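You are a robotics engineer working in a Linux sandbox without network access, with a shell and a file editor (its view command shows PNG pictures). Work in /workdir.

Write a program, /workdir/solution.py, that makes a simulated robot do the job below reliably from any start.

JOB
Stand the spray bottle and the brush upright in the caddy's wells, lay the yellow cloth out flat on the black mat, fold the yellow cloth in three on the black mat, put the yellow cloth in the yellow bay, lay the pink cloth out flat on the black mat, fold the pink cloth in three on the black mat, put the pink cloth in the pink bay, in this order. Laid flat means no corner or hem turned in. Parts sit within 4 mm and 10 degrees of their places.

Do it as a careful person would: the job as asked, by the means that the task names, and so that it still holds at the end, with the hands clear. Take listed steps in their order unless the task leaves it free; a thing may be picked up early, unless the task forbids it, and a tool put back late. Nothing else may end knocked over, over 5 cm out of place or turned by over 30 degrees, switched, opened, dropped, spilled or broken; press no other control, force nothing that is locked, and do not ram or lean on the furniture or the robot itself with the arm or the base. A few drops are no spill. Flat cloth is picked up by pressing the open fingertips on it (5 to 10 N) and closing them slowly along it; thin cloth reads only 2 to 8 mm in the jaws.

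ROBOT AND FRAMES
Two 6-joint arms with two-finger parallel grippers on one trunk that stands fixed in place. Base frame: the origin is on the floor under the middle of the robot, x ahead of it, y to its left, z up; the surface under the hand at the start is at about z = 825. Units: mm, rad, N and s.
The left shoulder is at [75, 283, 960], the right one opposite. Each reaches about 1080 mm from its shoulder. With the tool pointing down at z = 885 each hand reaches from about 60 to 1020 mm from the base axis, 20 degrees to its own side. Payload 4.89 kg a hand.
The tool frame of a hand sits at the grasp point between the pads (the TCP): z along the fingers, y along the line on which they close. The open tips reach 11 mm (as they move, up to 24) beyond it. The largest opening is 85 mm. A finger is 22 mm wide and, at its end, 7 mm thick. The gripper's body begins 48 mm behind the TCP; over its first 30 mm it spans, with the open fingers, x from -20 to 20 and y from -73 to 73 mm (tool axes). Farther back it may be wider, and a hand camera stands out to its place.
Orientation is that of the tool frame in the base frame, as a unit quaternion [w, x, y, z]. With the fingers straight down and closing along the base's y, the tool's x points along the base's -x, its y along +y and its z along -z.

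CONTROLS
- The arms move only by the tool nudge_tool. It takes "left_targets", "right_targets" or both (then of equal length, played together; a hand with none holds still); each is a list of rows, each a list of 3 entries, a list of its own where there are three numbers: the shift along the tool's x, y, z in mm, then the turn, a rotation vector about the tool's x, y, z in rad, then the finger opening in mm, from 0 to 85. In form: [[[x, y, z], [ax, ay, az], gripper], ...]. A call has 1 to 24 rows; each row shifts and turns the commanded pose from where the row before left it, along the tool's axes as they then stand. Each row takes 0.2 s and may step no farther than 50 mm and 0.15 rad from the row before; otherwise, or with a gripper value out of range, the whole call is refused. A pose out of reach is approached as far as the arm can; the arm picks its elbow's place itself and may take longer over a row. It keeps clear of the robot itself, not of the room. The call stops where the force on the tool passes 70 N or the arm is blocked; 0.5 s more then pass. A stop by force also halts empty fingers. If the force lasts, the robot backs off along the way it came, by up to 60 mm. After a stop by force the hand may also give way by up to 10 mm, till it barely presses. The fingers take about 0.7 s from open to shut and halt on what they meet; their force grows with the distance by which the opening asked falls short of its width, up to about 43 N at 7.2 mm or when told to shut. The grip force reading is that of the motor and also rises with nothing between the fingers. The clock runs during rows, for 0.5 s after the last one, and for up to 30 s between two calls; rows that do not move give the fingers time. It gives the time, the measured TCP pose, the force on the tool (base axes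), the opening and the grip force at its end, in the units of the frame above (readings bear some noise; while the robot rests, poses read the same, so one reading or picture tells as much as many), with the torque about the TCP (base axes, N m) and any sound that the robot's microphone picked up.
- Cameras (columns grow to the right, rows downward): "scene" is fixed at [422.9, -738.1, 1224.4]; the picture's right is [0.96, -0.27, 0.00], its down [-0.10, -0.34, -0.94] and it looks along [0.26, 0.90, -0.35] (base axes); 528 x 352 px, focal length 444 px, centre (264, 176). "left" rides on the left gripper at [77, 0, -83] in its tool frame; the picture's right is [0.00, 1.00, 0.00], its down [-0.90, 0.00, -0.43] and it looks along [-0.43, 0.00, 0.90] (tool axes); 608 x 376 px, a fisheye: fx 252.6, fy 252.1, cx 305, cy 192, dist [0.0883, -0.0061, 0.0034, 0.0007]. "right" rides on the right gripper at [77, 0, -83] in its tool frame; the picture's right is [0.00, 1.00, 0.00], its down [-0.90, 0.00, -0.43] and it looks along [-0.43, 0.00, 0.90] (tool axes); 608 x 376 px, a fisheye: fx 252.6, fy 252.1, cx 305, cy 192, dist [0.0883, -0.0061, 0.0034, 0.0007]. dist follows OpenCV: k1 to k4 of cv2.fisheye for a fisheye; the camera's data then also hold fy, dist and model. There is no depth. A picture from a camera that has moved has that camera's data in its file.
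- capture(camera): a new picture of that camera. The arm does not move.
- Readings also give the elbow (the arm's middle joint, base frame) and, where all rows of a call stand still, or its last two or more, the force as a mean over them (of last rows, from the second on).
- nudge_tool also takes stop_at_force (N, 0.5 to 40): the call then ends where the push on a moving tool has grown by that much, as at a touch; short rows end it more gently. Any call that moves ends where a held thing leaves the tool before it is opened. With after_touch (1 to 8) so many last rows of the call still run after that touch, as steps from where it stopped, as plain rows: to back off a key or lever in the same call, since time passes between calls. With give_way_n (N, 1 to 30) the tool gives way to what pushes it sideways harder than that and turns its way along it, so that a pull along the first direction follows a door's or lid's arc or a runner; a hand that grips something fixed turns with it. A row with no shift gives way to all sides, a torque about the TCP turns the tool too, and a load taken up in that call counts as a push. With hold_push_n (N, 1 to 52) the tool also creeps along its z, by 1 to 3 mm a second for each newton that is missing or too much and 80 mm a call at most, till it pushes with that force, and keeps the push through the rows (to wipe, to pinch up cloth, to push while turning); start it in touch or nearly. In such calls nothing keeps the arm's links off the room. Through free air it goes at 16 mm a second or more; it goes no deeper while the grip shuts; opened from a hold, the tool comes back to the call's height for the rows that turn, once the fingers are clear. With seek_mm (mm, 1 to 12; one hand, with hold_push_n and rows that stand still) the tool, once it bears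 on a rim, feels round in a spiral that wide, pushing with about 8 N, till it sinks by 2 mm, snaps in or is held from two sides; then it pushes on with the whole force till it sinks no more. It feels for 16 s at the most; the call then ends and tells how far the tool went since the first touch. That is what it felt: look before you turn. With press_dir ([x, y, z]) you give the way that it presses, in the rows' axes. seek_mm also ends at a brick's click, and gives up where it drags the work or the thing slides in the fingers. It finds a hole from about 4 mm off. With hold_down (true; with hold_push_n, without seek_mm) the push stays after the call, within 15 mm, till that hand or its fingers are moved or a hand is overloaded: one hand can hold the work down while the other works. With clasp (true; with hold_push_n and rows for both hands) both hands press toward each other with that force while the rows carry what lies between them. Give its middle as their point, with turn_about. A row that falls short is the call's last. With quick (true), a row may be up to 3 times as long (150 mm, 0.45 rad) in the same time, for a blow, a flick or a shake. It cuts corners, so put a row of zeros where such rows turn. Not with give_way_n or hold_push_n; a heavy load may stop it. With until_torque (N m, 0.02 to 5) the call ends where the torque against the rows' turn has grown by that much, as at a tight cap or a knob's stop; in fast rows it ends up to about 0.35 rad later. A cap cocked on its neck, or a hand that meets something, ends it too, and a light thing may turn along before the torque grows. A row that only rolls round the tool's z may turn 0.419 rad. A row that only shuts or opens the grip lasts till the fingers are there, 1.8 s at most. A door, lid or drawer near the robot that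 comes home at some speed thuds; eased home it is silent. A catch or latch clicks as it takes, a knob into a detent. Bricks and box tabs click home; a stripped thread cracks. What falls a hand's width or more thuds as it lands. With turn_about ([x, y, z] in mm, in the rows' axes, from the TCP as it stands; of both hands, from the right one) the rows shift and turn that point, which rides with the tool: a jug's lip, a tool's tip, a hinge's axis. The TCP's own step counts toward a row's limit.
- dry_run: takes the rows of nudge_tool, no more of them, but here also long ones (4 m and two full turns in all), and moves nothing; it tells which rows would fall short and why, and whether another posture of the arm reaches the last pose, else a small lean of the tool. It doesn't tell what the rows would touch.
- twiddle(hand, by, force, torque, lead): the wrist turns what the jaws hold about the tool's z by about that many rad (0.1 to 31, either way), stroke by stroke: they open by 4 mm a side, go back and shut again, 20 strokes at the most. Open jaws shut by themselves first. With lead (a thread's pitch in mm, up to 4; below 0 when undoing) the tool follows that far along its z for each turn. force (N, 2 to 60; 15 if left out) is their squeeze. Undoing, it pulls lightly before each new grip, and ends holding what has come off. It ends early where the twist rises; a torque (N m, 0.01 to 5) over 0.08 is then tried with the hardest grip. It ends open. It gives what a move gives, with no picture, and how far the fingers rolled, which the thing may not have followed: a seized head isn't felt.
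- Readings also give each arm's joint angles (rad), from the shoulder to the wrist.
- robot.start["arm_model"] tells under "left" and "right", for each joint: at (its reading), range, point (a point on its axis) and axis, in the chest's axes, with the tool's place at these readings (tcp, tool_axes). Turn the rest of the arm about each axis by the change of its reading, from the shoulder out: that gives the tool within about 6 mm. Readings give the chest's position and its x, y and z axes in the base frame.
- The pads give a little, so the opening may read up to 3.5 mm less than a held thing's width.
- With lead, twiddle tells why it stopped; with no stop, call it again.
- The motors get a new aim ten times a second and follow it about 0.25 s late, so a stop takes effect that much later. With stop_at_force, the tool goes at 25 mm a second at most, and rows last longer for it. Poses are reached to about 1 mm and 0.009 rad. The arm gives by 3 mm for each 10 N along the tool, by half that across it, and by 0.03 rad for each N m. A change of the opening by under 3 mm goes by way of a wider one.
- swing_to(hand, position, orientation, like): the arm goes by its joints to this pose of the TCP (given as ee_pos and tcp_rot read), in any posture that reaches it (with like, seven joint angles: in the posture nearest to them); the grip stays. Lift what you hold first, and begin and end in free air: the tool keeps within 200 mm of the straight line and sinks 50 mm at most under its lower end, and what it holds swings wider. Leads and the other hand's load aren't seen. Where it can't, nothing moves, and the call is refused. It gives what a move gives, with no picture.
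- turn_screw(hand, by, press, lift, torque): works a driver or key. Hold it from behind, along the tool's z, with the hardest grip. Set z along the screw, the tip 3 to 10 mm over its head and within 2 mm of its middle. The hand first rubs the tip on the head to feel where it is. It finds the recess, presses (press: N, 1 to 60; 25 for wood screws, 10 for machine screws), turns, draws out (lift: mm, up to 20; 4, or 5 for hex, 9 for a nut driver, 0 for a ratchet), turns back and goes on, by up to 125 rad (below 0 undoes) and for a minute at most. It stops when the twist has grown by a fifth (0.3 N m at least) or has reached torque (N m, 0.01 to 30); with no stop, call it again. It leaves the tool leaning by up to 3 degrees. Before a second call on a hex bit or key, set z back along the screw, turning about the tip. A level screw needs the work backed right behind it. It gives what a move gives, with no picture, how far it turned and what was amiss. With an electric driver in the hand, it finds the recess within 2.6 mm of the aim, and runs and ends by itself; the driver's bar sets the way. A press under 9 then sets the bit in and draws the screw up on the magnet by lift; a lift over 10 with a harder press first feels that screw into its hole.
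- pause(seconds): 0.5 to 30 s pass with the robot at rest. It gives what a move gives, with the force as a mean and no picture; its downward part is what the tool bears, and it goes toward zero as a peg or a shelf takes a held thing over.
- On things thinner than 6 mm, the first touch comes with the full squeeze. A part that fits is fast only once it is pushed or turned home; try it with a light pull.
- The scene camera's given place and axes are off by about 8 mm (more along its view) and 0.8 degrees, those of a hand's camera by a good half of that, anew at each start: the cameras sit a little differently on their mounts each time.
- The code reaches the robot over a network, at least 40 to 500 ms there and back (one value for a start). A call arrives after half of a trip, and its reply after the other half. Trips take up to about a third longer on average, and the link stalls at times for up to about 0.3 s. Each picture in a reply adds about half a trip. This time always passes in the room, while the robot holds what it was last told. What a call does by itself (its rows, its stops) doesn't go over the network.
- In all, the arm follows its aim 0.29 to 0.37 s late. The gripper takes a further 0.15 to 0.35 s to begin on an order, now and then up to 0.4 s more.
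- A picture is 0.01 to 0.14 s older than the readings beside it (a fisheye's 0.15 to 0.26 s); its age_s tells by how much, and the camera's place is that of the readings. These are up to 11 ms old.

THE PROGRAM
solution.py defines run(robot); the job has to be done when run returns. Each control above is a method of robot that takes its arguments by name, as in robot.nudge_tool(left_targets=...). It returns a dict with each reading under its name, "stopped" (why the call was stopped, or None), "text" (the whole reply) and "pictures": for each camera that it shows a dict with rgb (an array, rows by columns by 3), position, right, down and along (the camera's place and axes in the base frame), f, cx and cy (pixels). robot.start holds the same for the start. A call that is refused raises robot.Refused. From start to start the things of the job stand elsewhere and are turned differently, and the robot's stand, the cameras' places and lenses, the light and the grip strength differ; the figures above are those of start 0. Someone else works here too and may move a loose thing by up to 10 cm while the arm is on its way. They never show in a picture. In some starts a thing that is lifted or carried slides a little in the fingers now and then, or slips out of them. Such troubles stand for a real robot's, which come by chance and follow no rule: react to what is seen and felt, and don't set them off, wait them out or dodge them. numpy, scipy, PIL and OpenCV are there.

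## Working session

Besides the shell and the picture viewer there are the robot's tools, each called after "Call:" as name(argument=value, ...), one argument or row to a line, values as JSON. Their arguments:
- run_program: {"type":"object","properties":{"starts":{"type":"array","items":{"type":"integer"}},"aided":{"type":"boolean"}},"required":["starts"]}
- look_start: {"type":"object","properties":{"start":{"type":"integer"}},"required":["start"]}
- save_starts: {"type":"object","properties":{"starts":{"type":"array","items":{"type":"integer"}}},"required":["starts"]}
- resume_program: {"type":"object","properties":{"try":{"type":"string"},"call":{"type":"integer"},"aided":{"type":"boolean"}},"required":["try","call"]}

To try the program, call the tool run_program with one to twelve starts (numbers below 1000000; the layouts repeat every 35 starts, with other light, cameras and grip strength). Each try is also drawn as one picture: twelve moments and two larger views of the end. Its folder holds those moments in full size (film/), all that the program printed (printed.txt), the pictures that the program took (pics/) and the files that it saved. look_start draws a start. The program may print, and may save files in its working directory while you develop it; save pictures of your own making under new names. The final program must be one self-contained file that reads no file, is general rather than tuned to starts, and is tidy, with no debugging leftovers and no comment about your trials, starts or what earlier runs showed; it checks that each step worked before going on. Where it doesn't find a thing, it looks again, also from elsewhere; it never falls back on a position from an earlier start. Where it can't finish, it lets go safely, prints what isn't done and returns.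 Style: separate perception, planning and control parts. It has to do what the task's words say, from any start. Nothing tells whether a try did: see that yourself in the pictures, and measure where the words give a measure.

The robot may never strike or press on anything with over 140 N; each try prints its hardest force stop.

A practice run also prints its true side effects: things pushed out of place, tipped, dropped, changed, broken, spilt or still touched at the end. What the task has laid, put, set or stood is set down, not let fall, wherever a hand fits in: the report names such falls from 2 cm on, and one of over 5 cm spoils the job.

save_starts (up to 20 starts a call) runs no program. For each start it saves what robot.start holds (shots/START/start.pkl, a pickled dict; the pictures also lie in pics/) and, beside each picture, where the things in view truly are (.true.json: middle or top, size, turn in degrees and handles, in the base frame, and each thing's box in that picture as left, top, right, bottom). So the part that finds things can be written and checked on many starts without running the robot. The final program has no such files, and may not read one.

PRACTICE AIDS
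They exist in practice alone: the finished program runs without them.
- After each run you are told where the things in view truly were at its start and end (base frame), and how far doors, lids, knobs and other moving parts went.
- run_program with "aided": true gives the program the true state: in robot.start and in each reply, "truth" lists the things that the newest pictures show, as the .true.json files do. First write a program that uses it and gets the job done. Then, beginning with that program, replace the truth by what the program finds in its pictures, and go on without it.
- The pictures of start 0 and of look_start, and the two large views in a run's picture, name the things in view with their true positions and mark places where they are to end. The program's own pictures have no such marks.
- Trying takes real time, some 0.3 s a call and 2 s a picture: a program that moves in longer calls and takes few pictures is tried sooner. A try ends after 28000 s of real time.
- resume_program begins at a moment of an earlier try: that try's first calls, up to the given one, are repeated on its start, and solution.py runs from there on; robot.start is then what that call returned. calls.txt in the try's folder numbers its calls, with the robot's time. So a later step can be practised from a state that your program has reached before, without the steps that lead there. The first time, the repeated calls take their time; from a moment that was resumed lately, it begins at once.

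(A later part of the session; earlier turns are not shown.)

View /tmp/a.png

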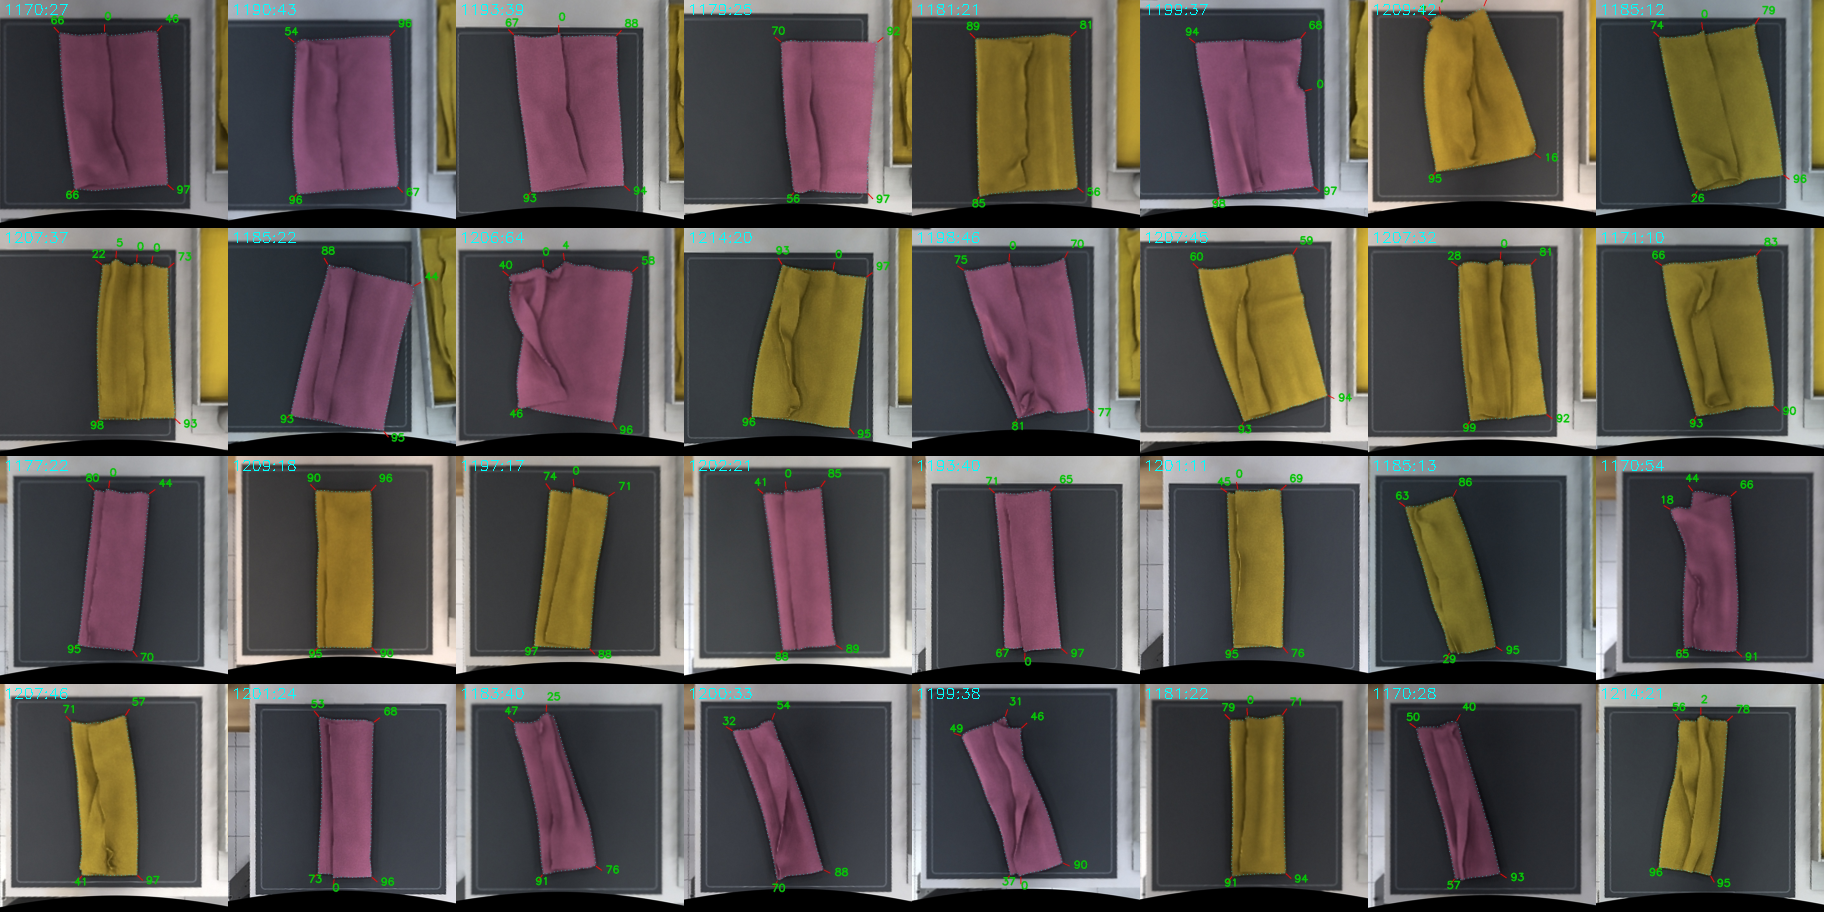

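```bash
cd /workdir; wc -l src/*; cat src/52_cloth_job*
```

```text
   114 src/10_geometry.py
   169 src/20_camera.py
   279 src/21_cloth.py
   238 src/22_things.py
   112 src/30_arms.py
   128 src/31_holds.py
   260 src/32_grips.py
   113 src/40_control.py
    75 src/41_bench.py
   103 src/42_thing_hand.py
   283 src/43_cloth_hands.py
    68 src/50_scene.py
   168 src/51_things_job.py
   344 src/52_cloth_job.py
    41 src/60_run.py
  2495 total


# ----------------------------------------------------------------------------
# The job: one cloth from its heap to its bay
# ----------------------------------------------------------------------------

MOST_LAYS, MOST_HEMS, MOST_SPREADS, MOST_STROKES, MOST_ROUNDS = 18, 2, 4, 11, 4
SMALL_TUCK = 10.0               # a turned corner that casts no shadow is taken to lie beneath if it is no deeper
SEARCH_PLACES = ((0.0, 290.0), (200.0, 310.0), (0.0, 0.0), (100.0, 400.0))
HEM_OPENING, HEM_INSET, HEM_MARGIN = 32.0, 16.0, 18.0
FIRST_FLAP, STRIP_WIDTH = 78.0, 86.0
SCOOP_OPENING, SCOOP_GAP, THREE_LAYERS = 39.0, 4.0, 2.3
SCOOP_PUSH = np.array([10.0, -1.0])                     # how the closing fingers shift the strip
SCOOPS = ((3.2, 28.0), (4.2, 40.0), (3.6, 20.0))        # the strip's thickness, and the fingers' distance from its ends
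MOST_TRAILING, BAY_FLOOR, SLIP = 33.0, CADDY_FLOOR - MAT_THICKNESS, 3.5


class ClothJob:
    def __init__(self, scene, colour):
        self.scene, self.hands, self.mat, self.colour = scene, scene.hands, scene.mat, colour
        self.planner = Planner(scene.mat, scene.obstacles)
        self.work = ClothHands(scene.hands, self.planner)
        self.rng, self.last_seen, self.best_side = np.random.default_rng(VAR), None, np.zeros(2)
        self.empty_bay, self.put, self.snagged, self.flaw = None, False, False, None

    # Looking

    def _on_table(self, u, v):
        """Where cloth can lie outside the caddy, whose floors have the cloths' colours."""
        local = self.planner.obstacles.caddy.local(self.mat.world(np.stack([u, v], -1)))
        return (u > -175) & (np.abs(local[..., :2]) > CADDY_SIZE / 2 + 1).any(-1)

    def _look(self, centre, looks):
        """The cloth's outline in a picture from above a place."""
        hand = RIGHT if centre[1] < 170 else LEFT
        centre = np.asarray(centre, float)
        goals = {hand: self.planner.view(hand, centre, looks if hand == RIGHT else (U,), self.hands.aim[hand].yaw)}
        if OTHER[hand] not in self.work.held:
            goals[OTHER[hand]] = self.work.parked(OTHER[hand])
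        self.work.travel(goals)
        outline = find_cloth(self.hands.look(hand), self.mat, self.colour, self._on_table, centre)
        if outline: log('view', _n[0], 'area %.0f' % outline.area, 'hid %d' % outline.hidden.sum(), [(int(k.at[0]), int(k.at[1]), int(100 * k.trust)) for k in outline.corners if k.trust > 0.1])
        return outline

    def _search(self):
        for place in ([] if self.last_seen is None else [self.last_seen]) + list(SEARCH_PLACES):
            outline = self._look(place, (U, -U) if 80 < place[1] else (U, V, -U, -V))
            if outline is None:
                continue
            if outline.hidden.sum() > 10 or norm(outline.centre - place) > 110:
                long_way = np.argmax(np.ptp(outline.points, axis=0))
                outline = self._look(outline.centre, ((V, -V), (U, -U))[long_way]) or outline
            self.last_seen = outline.centre
            return outline
        return None

    def survey(self):
        """The cloth's whole outline, looked for where it was last, then all over the table and in the caddy."""
        outline = self._search() or (self._fetch_from_caddy() and self._search())
        if not outline:
            raise Failed(f"the {self.colour} cloth was not found")
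        return outline

    def _bay(self):
        caddy = self.scene.obstacles.caddy
        return Frame(caddy.world(BAYS[self.colour]), caddy.yaw)

    def _bay_picture(self):
        view = self.scene.measure_caddy(BAYS[self.colour] + 52 * U)
        DEBUG_bay(self, view)
        return BayPicture(view, self._bay())

    # Laying out

    def lay_flat(self):
        """Lays the cloth out, again and again, till it is seen to lie flat; gives its box.

        A small tuck that outlasts several lays is left in, and noted as a flaw.
        """
        vain, hems, spreads = 0, 0, 0
        for _ in range(MOST_LAYS):
            self.scene.mind_time()
            box = Box(self.survey())
            if box.spread():
                vain, hems, spreads = 0, 0, spreads + 1
                box = self._smooth(box, spreads >= MOST_SPREADS)
                self.best_side = -box.roughest_side()
            if box.flat() or (spreads >= MOST_SPREADS and box.nearly_flat()):
                self.flaw = None if box.flat() else "a corner or hem stayed turned in when it was laid out"
                return box
            lay = hems < MOST_HEMS and self.planner.hem(box.outline, self.best_side, self.rng)
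            self._lay_anew(box.outline, lay, vain > 0)
            vain, hems, self.best_side = vain + 1, hems + 1 if lay else 0, np.zeros(2)
        raise Failed(f"the {self.colour} cloth would not lie flat")

    def _lay_anew(self, outline, lay, bold):
        """Lays the cloth out by both ends of a hem: those of a given lay, or else ends that are found one by one.

        If bold, a blunt end will do as the second.
        """
        work = self.work
        if lay:
            log('HEM', [(p.at.round(), round(p.trust, 2)) for p in lay.pinches.values()], lay.lane.drag, kinds(lay))
            self._take(lay.pinches)
        else:
            pinch = self.planner.single(outline, self.rng)
            if pinch is None:
                raise Failed(f"the {self.colour} cloth lies out of reach")
            log('ONE', pinch.at.round(), round(pinch.trust, 2), np.degrees(norm(pinch.lean)).round())
            work.travel({RIGHT: work.parked(RIGHT)})
            self._take({LEFT: pinch})
        for offset in deg([0, 50, -50]):
            if list(work.held) != [LEFT]:
                break
            work.travel({RIGHT: work.parked(RIGHT)})
            self.last_seen = np.array([0.0, 130.0])
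            if not work.trail_out(self.planner.trail_turn(work.grip(LEFT), offset)[0]) or work.held[LEFT].trust < 0.45:
                break
            lay = self._take_second((0.0, 0.0), (V,), True, SURE)
            if lay and lay.lane is DIAGONAL_LANE:
                work.lay_out(lay)
                work.let_go([h for h in work.held if h == RIGHT])
                lay = LEFT in work.held and self._take_second((60.0, 0.0), (U, V), False, 0.0 if bold or offset else SURE)
        if len(work.held) == 2:
            work.lay_out(lay)
            self.last_seen = np.zeros(2)
        work.set_down()

    def _take(self, pinches):
        """Pinches corners; a hand that comes up empty looks again and tries once more."""
        if self.work.pinch(pinches):
            return
        for hand in [h for h in pinches if h not in self.work.held]:
            old = pinches[hand]
            self.hands.move({hand: self.planner.pose(old, 70.0)._replace(grip=OPEN)})
            outline = find_cloth(self.hands.look(hand), self.mat, self.colour, self._on_table, old.at, 110)
            near = [c for c in (outline.corners if outline else []) if norm(c.at - old.at) < 50]
            corner = max(near, key=lambda c: c.trust, default=None)
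            options = self.planner.corner_pinches(hand, corner, len(pinches) == 1) if corner else []
            options = [p for p in options if abs(p.yaw - old.yaw) < 0.5]
            log('RETRY', hand, corner and round(corner.trust, 2), len(options))
            if options:
                self.work.pinch({hand: old._replace(at=options[0].at + 3 * old.inward)})

    def _take_second(self, place, looks, may_be_opposite, least_trust):
        """Takes another corner with the right hand while the left holds one; gives the lay for the two."""
        outline = self._look(place, looks)
        lay = outline and self.planner.second(outline, self.work.grip(LEFT), may_be_opposite, least_trust)
        if lay:
            log('DIAG' if lay.lane is DIAGONAL_LANE else 'SECOND', lay.pinches[RIGHT].at.round(), round(lay.pinches[RIGHT].trust, 2), 'd', round(norm(lay.pinches[RIGHT].at - lay.pinches[LEFT].at)), lay.lane.drag, kinds(lay), np.degrees(norm(lay.pinches[LEFT].lean)).round())
            self.hands.move({LEFT: Pose(lean=lay.pinches[LEFT].lean)})
            self._take({RIGHT: lay.pinches[RIGHT]})
        return lay if RIGHT in self.work.held else None

    def _smooth(self, box, last):
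        """Rolls out the turned corners of a spread cloth and draws it square on the mat; gives its box after that.

        The last time, it goes on round a corner that stays turned in.
        """
        rolled, draws, roughness = [], 0, []
        for stroke in range(MOST_STROKES):
            DEBUG_box(self, box)
            roughness.append(box.roughness())
            stalled = stroke > 5 and min(roughness[-3:]) > min(roughness[:-3]) - 3
            blunt = [] if box.outline.hidden.any() else box.blunt_corners()
            tries = {s: 3 if box.creased_at(s) else 1 if box.missing(s) > SMALL_TUCK else 0 if last else 2 for s in blunt}
            hopeful = [s for s in blunt if rolled.count(s) < tries[s]]
            stuck = blunt and not hopeful and (not last or box.nearly_flat())
            if (box.flat() and (box.misfit() < 6 or stroke > 1)) or not box.spread() or len(blunt) > 2 or stuck or stalled:
                break
            drawing = draws < 2 and self.work.leading is not None and drawing_moves(box, self.work.leading)
            if drawing:
                log('DRAW', [(h[0], at.round(), d.round()) for h, (at, d) in drawing.items()])
                self.work.slide(drawing)
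                draws += 1
            elif hopeful and (stroke or box.outline.area > 0.93 * CLOTH_SIDE ** 2):
                signs = min(hopeful, key=rolled.count)
                self._unroll(box, signs, signs in rolled)
                rolled.append(signs)
            else:
                moves = (stroke % 2 and stretching_moves(box)) or smoothing_moves(box)
                log('SLIDE', [(h[0], at.round(), d.round()) for h, (at, d) in moves.items()])
                self.work.slide(moves)
            self.last_seen = np.zeros(2)
            box = Box(self.survey())
        return box

    def _unroll(self, box, signs, again):
        """Strokes a turned corner out; a flap on top that stayed is combed out against a finger that pins the cloth."""
        on_top, inward = box.creased_at(signs) or box.missing(signs) > SMALL_TUCK, box.inward(signs)
        behind = Corner(box.corner(signs) + (2 * max(box.missing(signs), 10) + 8) * inward, -inward, 0.0)
        pins = self.planner.pinches(RIGHT, behind, 0.0, COMB_OPENING) if on_top and again else []
        log('COMB' if pins else 'UNROLL', signs, on_top)
        if pins:
            self.work.travel({LEFT: self.work.parked(LEFT)})
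            self.work.comb({RIGHT: pins[0]}, 0.0)
        else:
            self.work.slide(unrolling_moves(box, signs, on_top))

    # Folding

    def fold_in_three(self, box):
        """Folds both sides of the flat cloth over its middle; gives the strip's box, None if a fold went wrong."""
        work = self.work
        for side, floor, width in ((-1, 2.0, CLOTH_SIDE - FIRST_FLAP), (1, 4.0, STRIP_WIDTH)):
            across = -side * box.axes[0]
            rims = {h: Corner(box.hem_point(0, side, SIDE[h] * (box.size[1] / 2 - HEM_MARGIN)), across, 1.0) for h in HANDS}
            pinches = self.planner.pair(rims, HEM_INSET, HEM_OPENING)
            if pinches and not work.pinch(pinches):
                work.pinch({h: p._replace(at=p.at + 6 * across) for h, p in pinches.items() if h not in work.held})
            if len(work.held) < 2:
                work.undo_pinch(list(work.held))
                return None
            places = work.turn_over(box.point((side * (width - box.size[0] / 2), 0)), across, floor)
            self.last_seen = box.point((-side * (box.size[0] - width) / 2, 0))
            self.best_side = across
            work.comb({h: pinch._replace(at=places[h] - 16 * across) for h, pinch in pinches.items()}, floor)
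            box = Box(self.survey())
            DEBUG_folded(self, 'FOLDED', box)
            if not box.folded_to(width) or DEBUG_force(self, 'fold%d' % side):
                self._open_strip(box)
                return None
        return box

    def _open_strip(self, box):
        """Takes a badly folded strip by its top flap and lays it out again."""
        lay = box.size[0] < CLOTH_SIDE / 2 and self.planner.top_flap(box)
        log('OPEN', lay and lay.lane.drag)
        if lay and self.work.pinch(lay.pinches, floor=4.0):
            self.work.lay_out(lay)
            self.last_seen, self.best_side = np.zeros(2), -lay.lane.drag
        self.work.set_down()

    # Putting away

    def _scoop(self, box, thickness, margin):
        """Takes the strip's near edge with all its layers: the outer fingers start on the mat beside it."""
        a, b = box.axes
        pinches = {}
        for hand in HANDS:
            rim = Corner(box.hem_point(0, -1, SIDE[hand] * (box.size[1] / 2 - margin)), a, 1.0)
            options = self.planner.pinches(hand, rim, SCOOP_OPENING / 2 - SCOOP_GAP + 14 * DEBUG_force(self, 'flap ' + hand), SCOOP_OPENING)
            if not options:
                return False
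            pinches[hand] = min(options, key=lambda p: SIDE[hand] * direction(p.yaw - self.mat.yaw) @ b)
        log('STRIP')
        return self.work.pinch(pinches, thickness)

    def _hang_strip(self, box, bay):
        """Scoops the strip up till it hangs folded from both hands; gives their places on it, None if it came undone."""
        work = self.work
        for scoop in SCOOPS:
            last = scoop is SCOOPS[-1]
            if self._scoop(box, *scoop) and (min(map(self.hands.width, HANDS)) > THREE_LAYERS or last or DEBUG_force(self, 'weak')):
                places = {h: (work.where(h)[:2] - box.centre) @ box.axes.T - SIDE[h] * V - SCOOP_PUSH for h in HANDS}
                held = work.hoist_strip(bay, places, bay.yaw - self.mat.yaw - box.angle)
                trailing_by = self._trailing() if held else 0.0
                if held and trailing_by < MOST_TRAILING * (1 + last):
                    return places
                log('LAYBACK')
                work.lay_back(trailing_by)
            work.undo_pinch(list(work.held), 4.0, 2.0)
            self.last_seen = box.centre
            box = Box(self.survey())
            DEBUG_folded(self, 'AGAIN', box)
            if not box.folded_to(STRIP_WIDTH, 15.0):
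                break
        self._open_strip(box)
        return None

    def _trailing(self):
        """How far a flap of the lifted strip trails on the mat."""
        reach = [trailing(self.hands.look(h), self.mat, self.colour, HANGING_PLACE) for h in HANDS]
        log('HANG', np.round(reach), DEBUG_true(self, self.mat))
        return max(reach)

    def _centred(self, *tolerances):
        """Slides the strip to the middle of its bay, once for each tolerance that it is out of.

        False if it isn't seen to lie in the bay.
        """
        for allowed in (*tolerances, None):
            picture, bay = self._bay_picture(), self._bay()
            strip = picture.strip(self.empty_bay)
            within = strip is not None and picture.over_walls(self.colour) <= 15
            log('INBAY', strip and (strip.centre.round(1), round(np.degrees(strip.angle), 1)), within, DEBUG_true(self, bay))
            if strip is None or allowed is None or (within and norm(strip.centre) < allowed and abs(strip.angle) < deg(7)):
                self.snagged = self.snagged and strip is None
                return within
            log('NUDGE')
            self.snagged = not self.work.shift_strip(Frame(bay.world(strip.centre), bay.yaw + strip.angle),
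                                                     Frame(bay.world(-SLIP * unit(strip.centre)), bay.yaw))

    def _fetch_from_caddy(self):
        """Takes the cloth back to the mat from wherever it lies in or on the caddy. False if none was got."""
        places = self._bay_picture().likely_cloth(self.empty_bay, self.colour)
        inside = (np.abs(self._bay().local(places)[:, :2]) < BAY_SIZE / 2).all(1)
        tried = []
        for at in self.mat.local(np.r_[places[inside], places[~inside]])[:, :2]:
            if len(tried) < 4 and all(norm(at - other) > 50 for other in tried):
                options = [p for way in (V, U) for p in self.planner.pinches(RIGHT, Corner(at, way, 0.0), 0.0, 40.0)]
                if options:
                    tried.append(at)
                    log('FETCH', at.round())
                    if self.work.pinch({RIGHT: options[0]}, floor=BAY_FLOOR + 4.0):
                        self.work.bring_back()
                        self.last_seen, self.best_side = np.zeros(2), np.zeros(2)
                        return True
        return False

    def put_away(self, box):
        """Carries the strip to its bay. True if it is seen to lie there; if not, it is taken back to the mat."""
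        work = self.work
        self.empty_bay, bay = self._bay_picture(), self._bay()
        places = self._hang_strip(box, bay)
        if places is None:
            return False
        if not work.carry_strip(bay, places):
            work.bring_back()
            return False
        work.bed_strip(bay, places)
        if self._centred(4.0, 6.5):
            return True
        if not self.snagged:
            self._fetch_from_caddy()
        return False

    def do(self):
        """Lays the cloth out, folds it and puts it away, unless it is seen to lie in its bay as it was put."""
        self.work.held.clear()
        if self.put and self._centred(7.0):
            return self.flaw
        self.put, self.empty_bay = False, self.empty_bay or self._bay_picture()
        log('CLOTH', self.colour)
        for _ in range(MOST_ROUNDS):
            if self.snagged:
                raise Failed(f"the {self.colour} cloth has caught on a finger")
            box = self.lay_flat(); say(self.hands, 'FLAT %s' % self.flaw)
            box = self.fold_in_three(box)
            self.put = bool(box) and self.put_away(box)
            if self.put:
                say(self.hands, 'DONE ' + self.colour)
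                return self.flaw
        raise Failed(f"the {self.colour} cloth could not be folded and put in its bay")
```

```bash
cd /workdir; cat src/51_things_job* src/60_run* src/50_scene*
```

```text
# ----------------------------------------------------------------------------
# The job: the bottle and the brush into their wells
# ----------------------------------------------------------------------------

WEAK_MATCH, GOOD_MATCH, CLOSE_MATCH, MOST_TRIES = 0.3, 0.42, 0.5, 10
# Where a hand stands on the mat to look for them.
LOOKOUTS = ((LEFT, (-90, 270)), (LEFT, (-90, 360)), (LEFT, (-70, 20)), (RIGHT, (110, 0)), (LEFT, (100, 260)), (RIGHT, (400, 120)))
FAR_ASIDE = (240.0, -420.0)


class ThingsJob:
    def __init__(self, scene):
        self.scene, self.hands, self.mat, self.obstacles = scene, scene.hands, scene.mat, scene.obstacles
        self.bench, self.planner = scene.bench, HoldPlanner(scene.mat, scene.obstacles)
        self.sightings, self.stood = {}, set()

    # Looking

    def _note(self, thing, sighting):
        self.sightings[thing.name] = sighting
        self.obstacles.note(thing, sighting)

    def _with_second(self, view, shift):
        """The shades of a view and of another one from so far along the mat."""
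        aim = self.hands.aim[view.hand]
        self.hands.move({view.hand: within_reach(view.hand, aim._replace(p=aim.p + self.mat.along(shift)))})
        return [Shades(view), Shades(self.hands.look(view.hand))]

    def _spot(self, shades):
        """Notes the things that two views show outside the wells, the clearest first; gives their sightings by name."""
        seen, known = {}, [thing for thing in THINGS if thing.name in self.stood]
        while len(known) < len(THINGS):
            for one, thing in product(shades, known):
                one.strike_off(thing, self.sightings[thing.name])
            found = [(thing, find_thing(shades, thing, self.scene.floor_at)) for thing in THINGS if thing not in known]
            for thing, sighting in found: log('   spot', thing.name, sighting and (sighting.foot.round(1), sighting.axis.round(2), round(float(sighting.match), 2)), DEBUG_thing(thing))
            found = [(thing, s) for thing, s in found if s and s.match > (WEAK_MATCH if rests(s) else GOOD_MATCH)]
            if not found:
                break
            thing, sighting = max(found, key=lambda pair: pair[1].match)
            seen[thing.name] = sighting
            known.append(thing)
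            self._note(thing, sighting)
        return seen

    def check_wells(self):
        """Looks at the caddy and notes which things stand in their wells; gives the two views."""
        shades = self._with_second(self.scene.measure_caddy(), -90 * V)
        caddy = self.obstacles.caddy
        self.stood = {thing.name for thing in THINGS if in_well(shades, thing, caddy, self.scene.floor_at)}
        for thing in THINGS:
            if thing.name in self.stood:
                self._note(thing, Sighting(caddy.world(thing.well), UP))
        return shades

    def _note_heaps(self, view):
        outlines = [find_cloth(view, self.mat, colour, lambda u, v: v > MAT_SIDE / 2 + 50 * (u > 150), (60, 300), h=12.0)
                    for colour in DYES]
        rims = [self.mat.world(outline.points[::12])[:, :2] for outline in outlines if outline]
        if rims:
            self.planner.heaps = np.array([(x, y, TABLE_Z + 45, 2.0) for x, y in np.concatenate(rims)])

    def _search(self, thing, attempt):
        """Looks for a thing from one place after another, till it and what may stand beside it are found."""
        found, lookouts = None, list(product((U, V), LOOKOUTS))
        first = max(attempt - 3, 0)
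        for k, (look, (hand, place)) in enumerate(lookouts[first:] + lookouts[:first]):
            pose = Pose(self.mat.world(place + 50 * perp(look), 240.0), self.mat.yaw + heading(look), OPEN, UPRIGHT)
            self.bench.alone(hand, within_reach(hand, pose))
            view = self.hands.look(hand)
            if k == first == 0:
                self._note_heaps(view)
            seen = self._spot(self._with_second(view, -100 * perp(look))).get(thing.name)
            found = max(filter(None, (found, seen)), key=lambda sighting: sighting.match, default=None)
            if found and (len(self.sightings) == len(THINGS) or k >= 2):
                return found
        raise Failed(f"the {thing.name} was not found")

    def _examine(self, thing, sighting):
        """The shades of two close views of a place where a thing seems to be."""
        middle = self.mat.local(sighting.foot + sighting.axis * thing.length / 2)[:2]
        hand = RIGHT if middle[1] < 150 else LEFT
        self.bench.alone(hand, within_reach(hand, Pose(self.mat.world(middle + (-30, 60), CLEAR), self.mat.yaw, OPEN, UPRIGHT)))
        return self._with_second(self.hands.look(hand), -120 * V)

    def _look_closer(self, work, sighting, shades):
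        """The sighting made exact with one more picture; None if that doesn't show the thing there."""
        latest = Shades(self.hands.look(work.hand))
        near = refine([latest] + shades * (not stands(sighting)), work.thing, sighting, 2.0, 0.5)
        log('   near', near.foot.round(1), near.axis.round(2), round(float(latest.match(work.thing, near)), 2), DEBUG_thing(work.thing))
        if latest.match(work.thing, near) < CLOSE_MATCH:
            return None
        shades.append(latest)
        return refine(shades, work.thing, near, 1.0, 0.125) if norm(near.foot - sighting.foot) < 4 else near

    # Doing

    def stand_in_well(self, thing):
        """Takes the thing from wherever it is seen to be, till it is seen to stand in its well."""
        for attempt in range(MOST_TRIES):
            shades = self.check_wells()
            if thing.name in self.stood:
                return
            self.scene.mind_time()
            caddy = self.obstacles.caddy
            well = find_well(shades[0].view, caddy, thing)
            well = caddy.world(thing.well) if well is None else well
            sighting, close = self._spot(shades).get(thing.name) or self._search(thing, attempt), []
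            if attempt or not stands(sighting) or sighting.match < GOOD_MATCH:
                close = self._examine(thing, sighting)
                sighting = self._spot(close).get(thing.name)
            plan = sighting and stands(sighting) and self.planner.to_well(thing, sighting.foot, well)
            if plan:
                self._move_to_well(thing, sighting, well, *plan)
            elif sighting:
                self._move_to_mat(thing, sighting, close)
        raise Failed(f"the {thing.name} could not be stood in its well")

    def _take(self, work, sighting, shades, pose_for):
        """Grips a thing, looking again over it and beside it. Gives its last sighting; None if it has none."""
        work.over(pose_for(sighting))
        sighting = self._look_closer(work, sighting, shades)
        if sighting is None:
            return None
        self._note(work.thing, sighting)
        pose = pose_for(sighting)
        arrived = work.reach_down(pose)
        sighting = self._look_closer(work, sighting, shades) or sighting
        log('   arrived', arrived, (self.hands.pos(work.hand) - pose.p).round(1), (pose_for(sighting).p - pose.p).round(1))
        if norm(pose_for(sighting).p - self.hands.pos(work.hand)) < (7.0 if arrived else 4.0) and work.shut():
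            return sighting
        work.let_go(pose.grip)
        return None

    def _move_to_well(self, thing, sighting, well, hold, yaw, end_yaw):
        work, planner = ThingHand(self.hands, self.mat, LEFT, thing), self.planner
        log('PICK', thing.name, sighting.foot.round(1), np.degrees([hold.tilt, yaw, end_yaw]).round())
        self.bench.travel({RIGHT: self.bench.parked(RIGHT)})
        sighting = self._take(work, sighting, [], lambda seen: holding_pose(hold, seen.foot, yaw))
        if sighting is None:
            return
        ahead = (holding_pose(hold, sighting.foot, yaw).p - self.hands.pos(LEFT))[:2] @ direction(yaw)
        well = well - np.r_[ahead * direction(end_yaw), 0.0]
        carried = work.carry(DEBUG_drop(self, thing, planner.carrying(thing, hold, (sighting.foot, yaw), (well, end_yaw))))
        if not (carried and work.insert(holding_pose(hold, well, end_yaw)._replace(grip=0.0))) and work.holds_any():
            work.set_aside(planner.setting_aside(LEFT, thing, self.hands.aim[LEFT], UP, True))
        work.let_go(thing.width + 22)

    def _move_to_mat(self, thing, sighting, shades):
        """Takes a thing that lies, leans or stands awkwardly to the mat, and stands it there if the grasp allows."""
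        righting = self.planner.righting(thing, sighting)
        grasp, room = (righting, np.inf) if righting else self.planner.fetching(thing, sighting)
        log('RIGHTING' if righting else 'FETCH', thing.name, grasp, round(room, 1))
        work, other = ThingHand(self.hands, self.mat, grasp.hand, thing), OTHER[grasp.hand]
        parked = self.bench.parked(other)
        self.bench.travel({other: parked._replace(p=self.mat.world(FAR_ASIDE, 200.0)) if other == RIGHT else parked})
        if room < 0 and abs(sighting.axis[2]) < 0.15:
            top = sighting.foot + 0.35 * thing.length * sighting.axis + thing.width / 2 * UP
            log('ROLL')
            work.roll(top, grasp.yaw, self.planner.rolling(thing, sighting, grasp))
            return
        sighting = self._take(work, sighting, shades, lambda seen: grasping_pose(grasp, seen))
        if sighting:
            upright = bool(righting) or sighting.axis[2] > 0.7
            work.set_aside(self.planner.setting_aside(grasp.hand, thing, self.hands.aim[grasp.hand], sighting.axis, upright))
            work.let_go(thing.width + 26)


# ----------------------------------------------------------------------------
# The job: its steps in their order
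# ----------------------------------------------------------------------------

def work_through(robot, scene, steps):
    """Does the steps in their order, up to one that fails three times; gives what is amiss with each, or None."""
    amiss = dict.fromkeys(steps, "an earlier step failed")
    for name, step in steps.items():
        for _ in range(3):
            try:
                amiss[name] = step()
                break
            except (Failed, robot.Refused) as trouble:
                log('FAILED', trouble)
                amiss[name] = str(trouble)
                scene.bench.clear()
        else:
            return amiss, False
    return amiss, True


def run(robot):
    robot = DEBUG_begin(robot)
    try:
        scene = Scene(Hands(robot))
        things = ThingsJob(scene)
        steps = {f"stand the {thing.name} in its well": partial(things.stand_in_well, thing) for thing in THINGS}
        steps.update({f"lay out, fold and put away the {colour} cloth": ClothJob(scene, colour).do for colour in DEBUG_colours()})
        amiss, through = work_through(robot, scene, steps)
        say(scene.hands, 'PASS')
        if through:             # each step looks first, so this only does again what has come undone since
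            amiss, _ = work_through(robot, scene, steps)
        scene.bench.clear()
        say(scene.hands, 'END')
    except (Failed, robot.Refused) as trouble:
        print(f"The job is not done: {trouble}.")
        return
    undone = [f"Not done: {name}; {trouble}." for name, trouble in amiss.items() if trouble]
    print("\n".join(undone) or "Both things stand in their wells and both cloths lie folded in their bays.")


# ----------------------------------------------------------------------------
# The job: getting to know the table
# ----------------------------------------------------------------------------

MOST_SECONDS = 2000.0
# Each hand's poses (place, height, heading on the mat) for pictures that measure its camera's mount.
MOUNT_VIEWS = ((LEFT, (-40, 60), 206, 90), (LEFT, (0, -50), 125, -75), (RIGHT, (60, 0), 206, 15), (RIGHT, (-50, 0), 125, 165))


class Scene:
    """The mat and the caddy, and what the hands have to keep clear of."""

    def __init__(self, hands):
        self.hands = hands
        self.mat = self._measure_mat()
        self.bench = Bench(hands, self.mat)
        self.obstacles = Obstacles()

    def _measure_mat(self):
        hands = self.hands
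        views = [View(hands.robot.start["pictures"][h], h, hands.width(h)) for h in HANDS]
        for shift in ((0, 0), (60, 80), (60, -160), (-120, 80)):
            if any(shift):
                hands.move({h: Pose(hands.aim[h].p + np.r_[shift, 0]) for h in HANDS})
                views = [hands.look(h) for h in HANDS]
            mat = find_mat(views)
            if mat is None:
                continue
            bench = Bench(hands, mat)
            for hand, place, height, turn in MOUNT_VIEWS:
                bench.alone(hand, Pose(mat.world(place, height), mat.yaw + deg(turn), OPEN, UPRIGHT))
                views.append(hands.look(hand))
            mat, mounts, scatter = fit_mounts(views, mat)
            log("CAL", mat.origin.round(2).tolist(), ",", round(float(np.degrees(mat.yaw)), 3), ",", [mounts[h].round(5).tolist() for h in HANDS], "#", scatter); say(hands, "cal")
            if scatter < 1.0:
                hands.mount_error = mounts
                return mat
        raise Failed("the mat was not found")

    def mind_time(self):
        if self.hands.reading["t"] > MOST_SECONDS:
            raise Failed("it has taken too long")

    def floor_at(self, p):
        """The height of the table, the mat or the caddy's floor under a point; None off the table."""
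        place = self.mat.local(p)[:2]
        if place.min() < TABLE_EDGE - 10 or place.max() > 520:
            return None
        if (np.abs(self.obstacles.caddy.local(p)[:2]) < CADDY_SIZE / 2).all():
            return self.obstacles.caddy.origin[2]
        return self.mat.origin[2] if np.abs(place).max() < MAT_SIDE / 2 else TABLE_Z

    def measure_caddy(self, over=(17.0, -30.0)):
        """Looks down on the caddy, which stands loose, and notes where it now is; gives that view."""
        known = self.obstacles.caddy
        places = [self.mat.world(place) for place in ((300, 0), (300, 140), (200, -60), (380, 20))]
        for place in ([known.world(over)] if known else []) + places:
            pose = Pose(np.r_[place[:2], self.mat.origin[2] + 231], self.mat.yaw, OPEN, UPRIGHT)
            self.bench.alone(RIGHT, within_reach(RIGHT, pose))
            view = self.hands.look(RIGHT)
            caddy = (known and fit_caddy(view, known)) or find_caddy(view)
            if caddy:
                log('CADDY', caddy.origin.round(1), round(np.degrees(caddy.yaw), 2))
                self.obstacles.note_caddy(caddy)
                return view
        raise Failed("the caddy was not found")
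```

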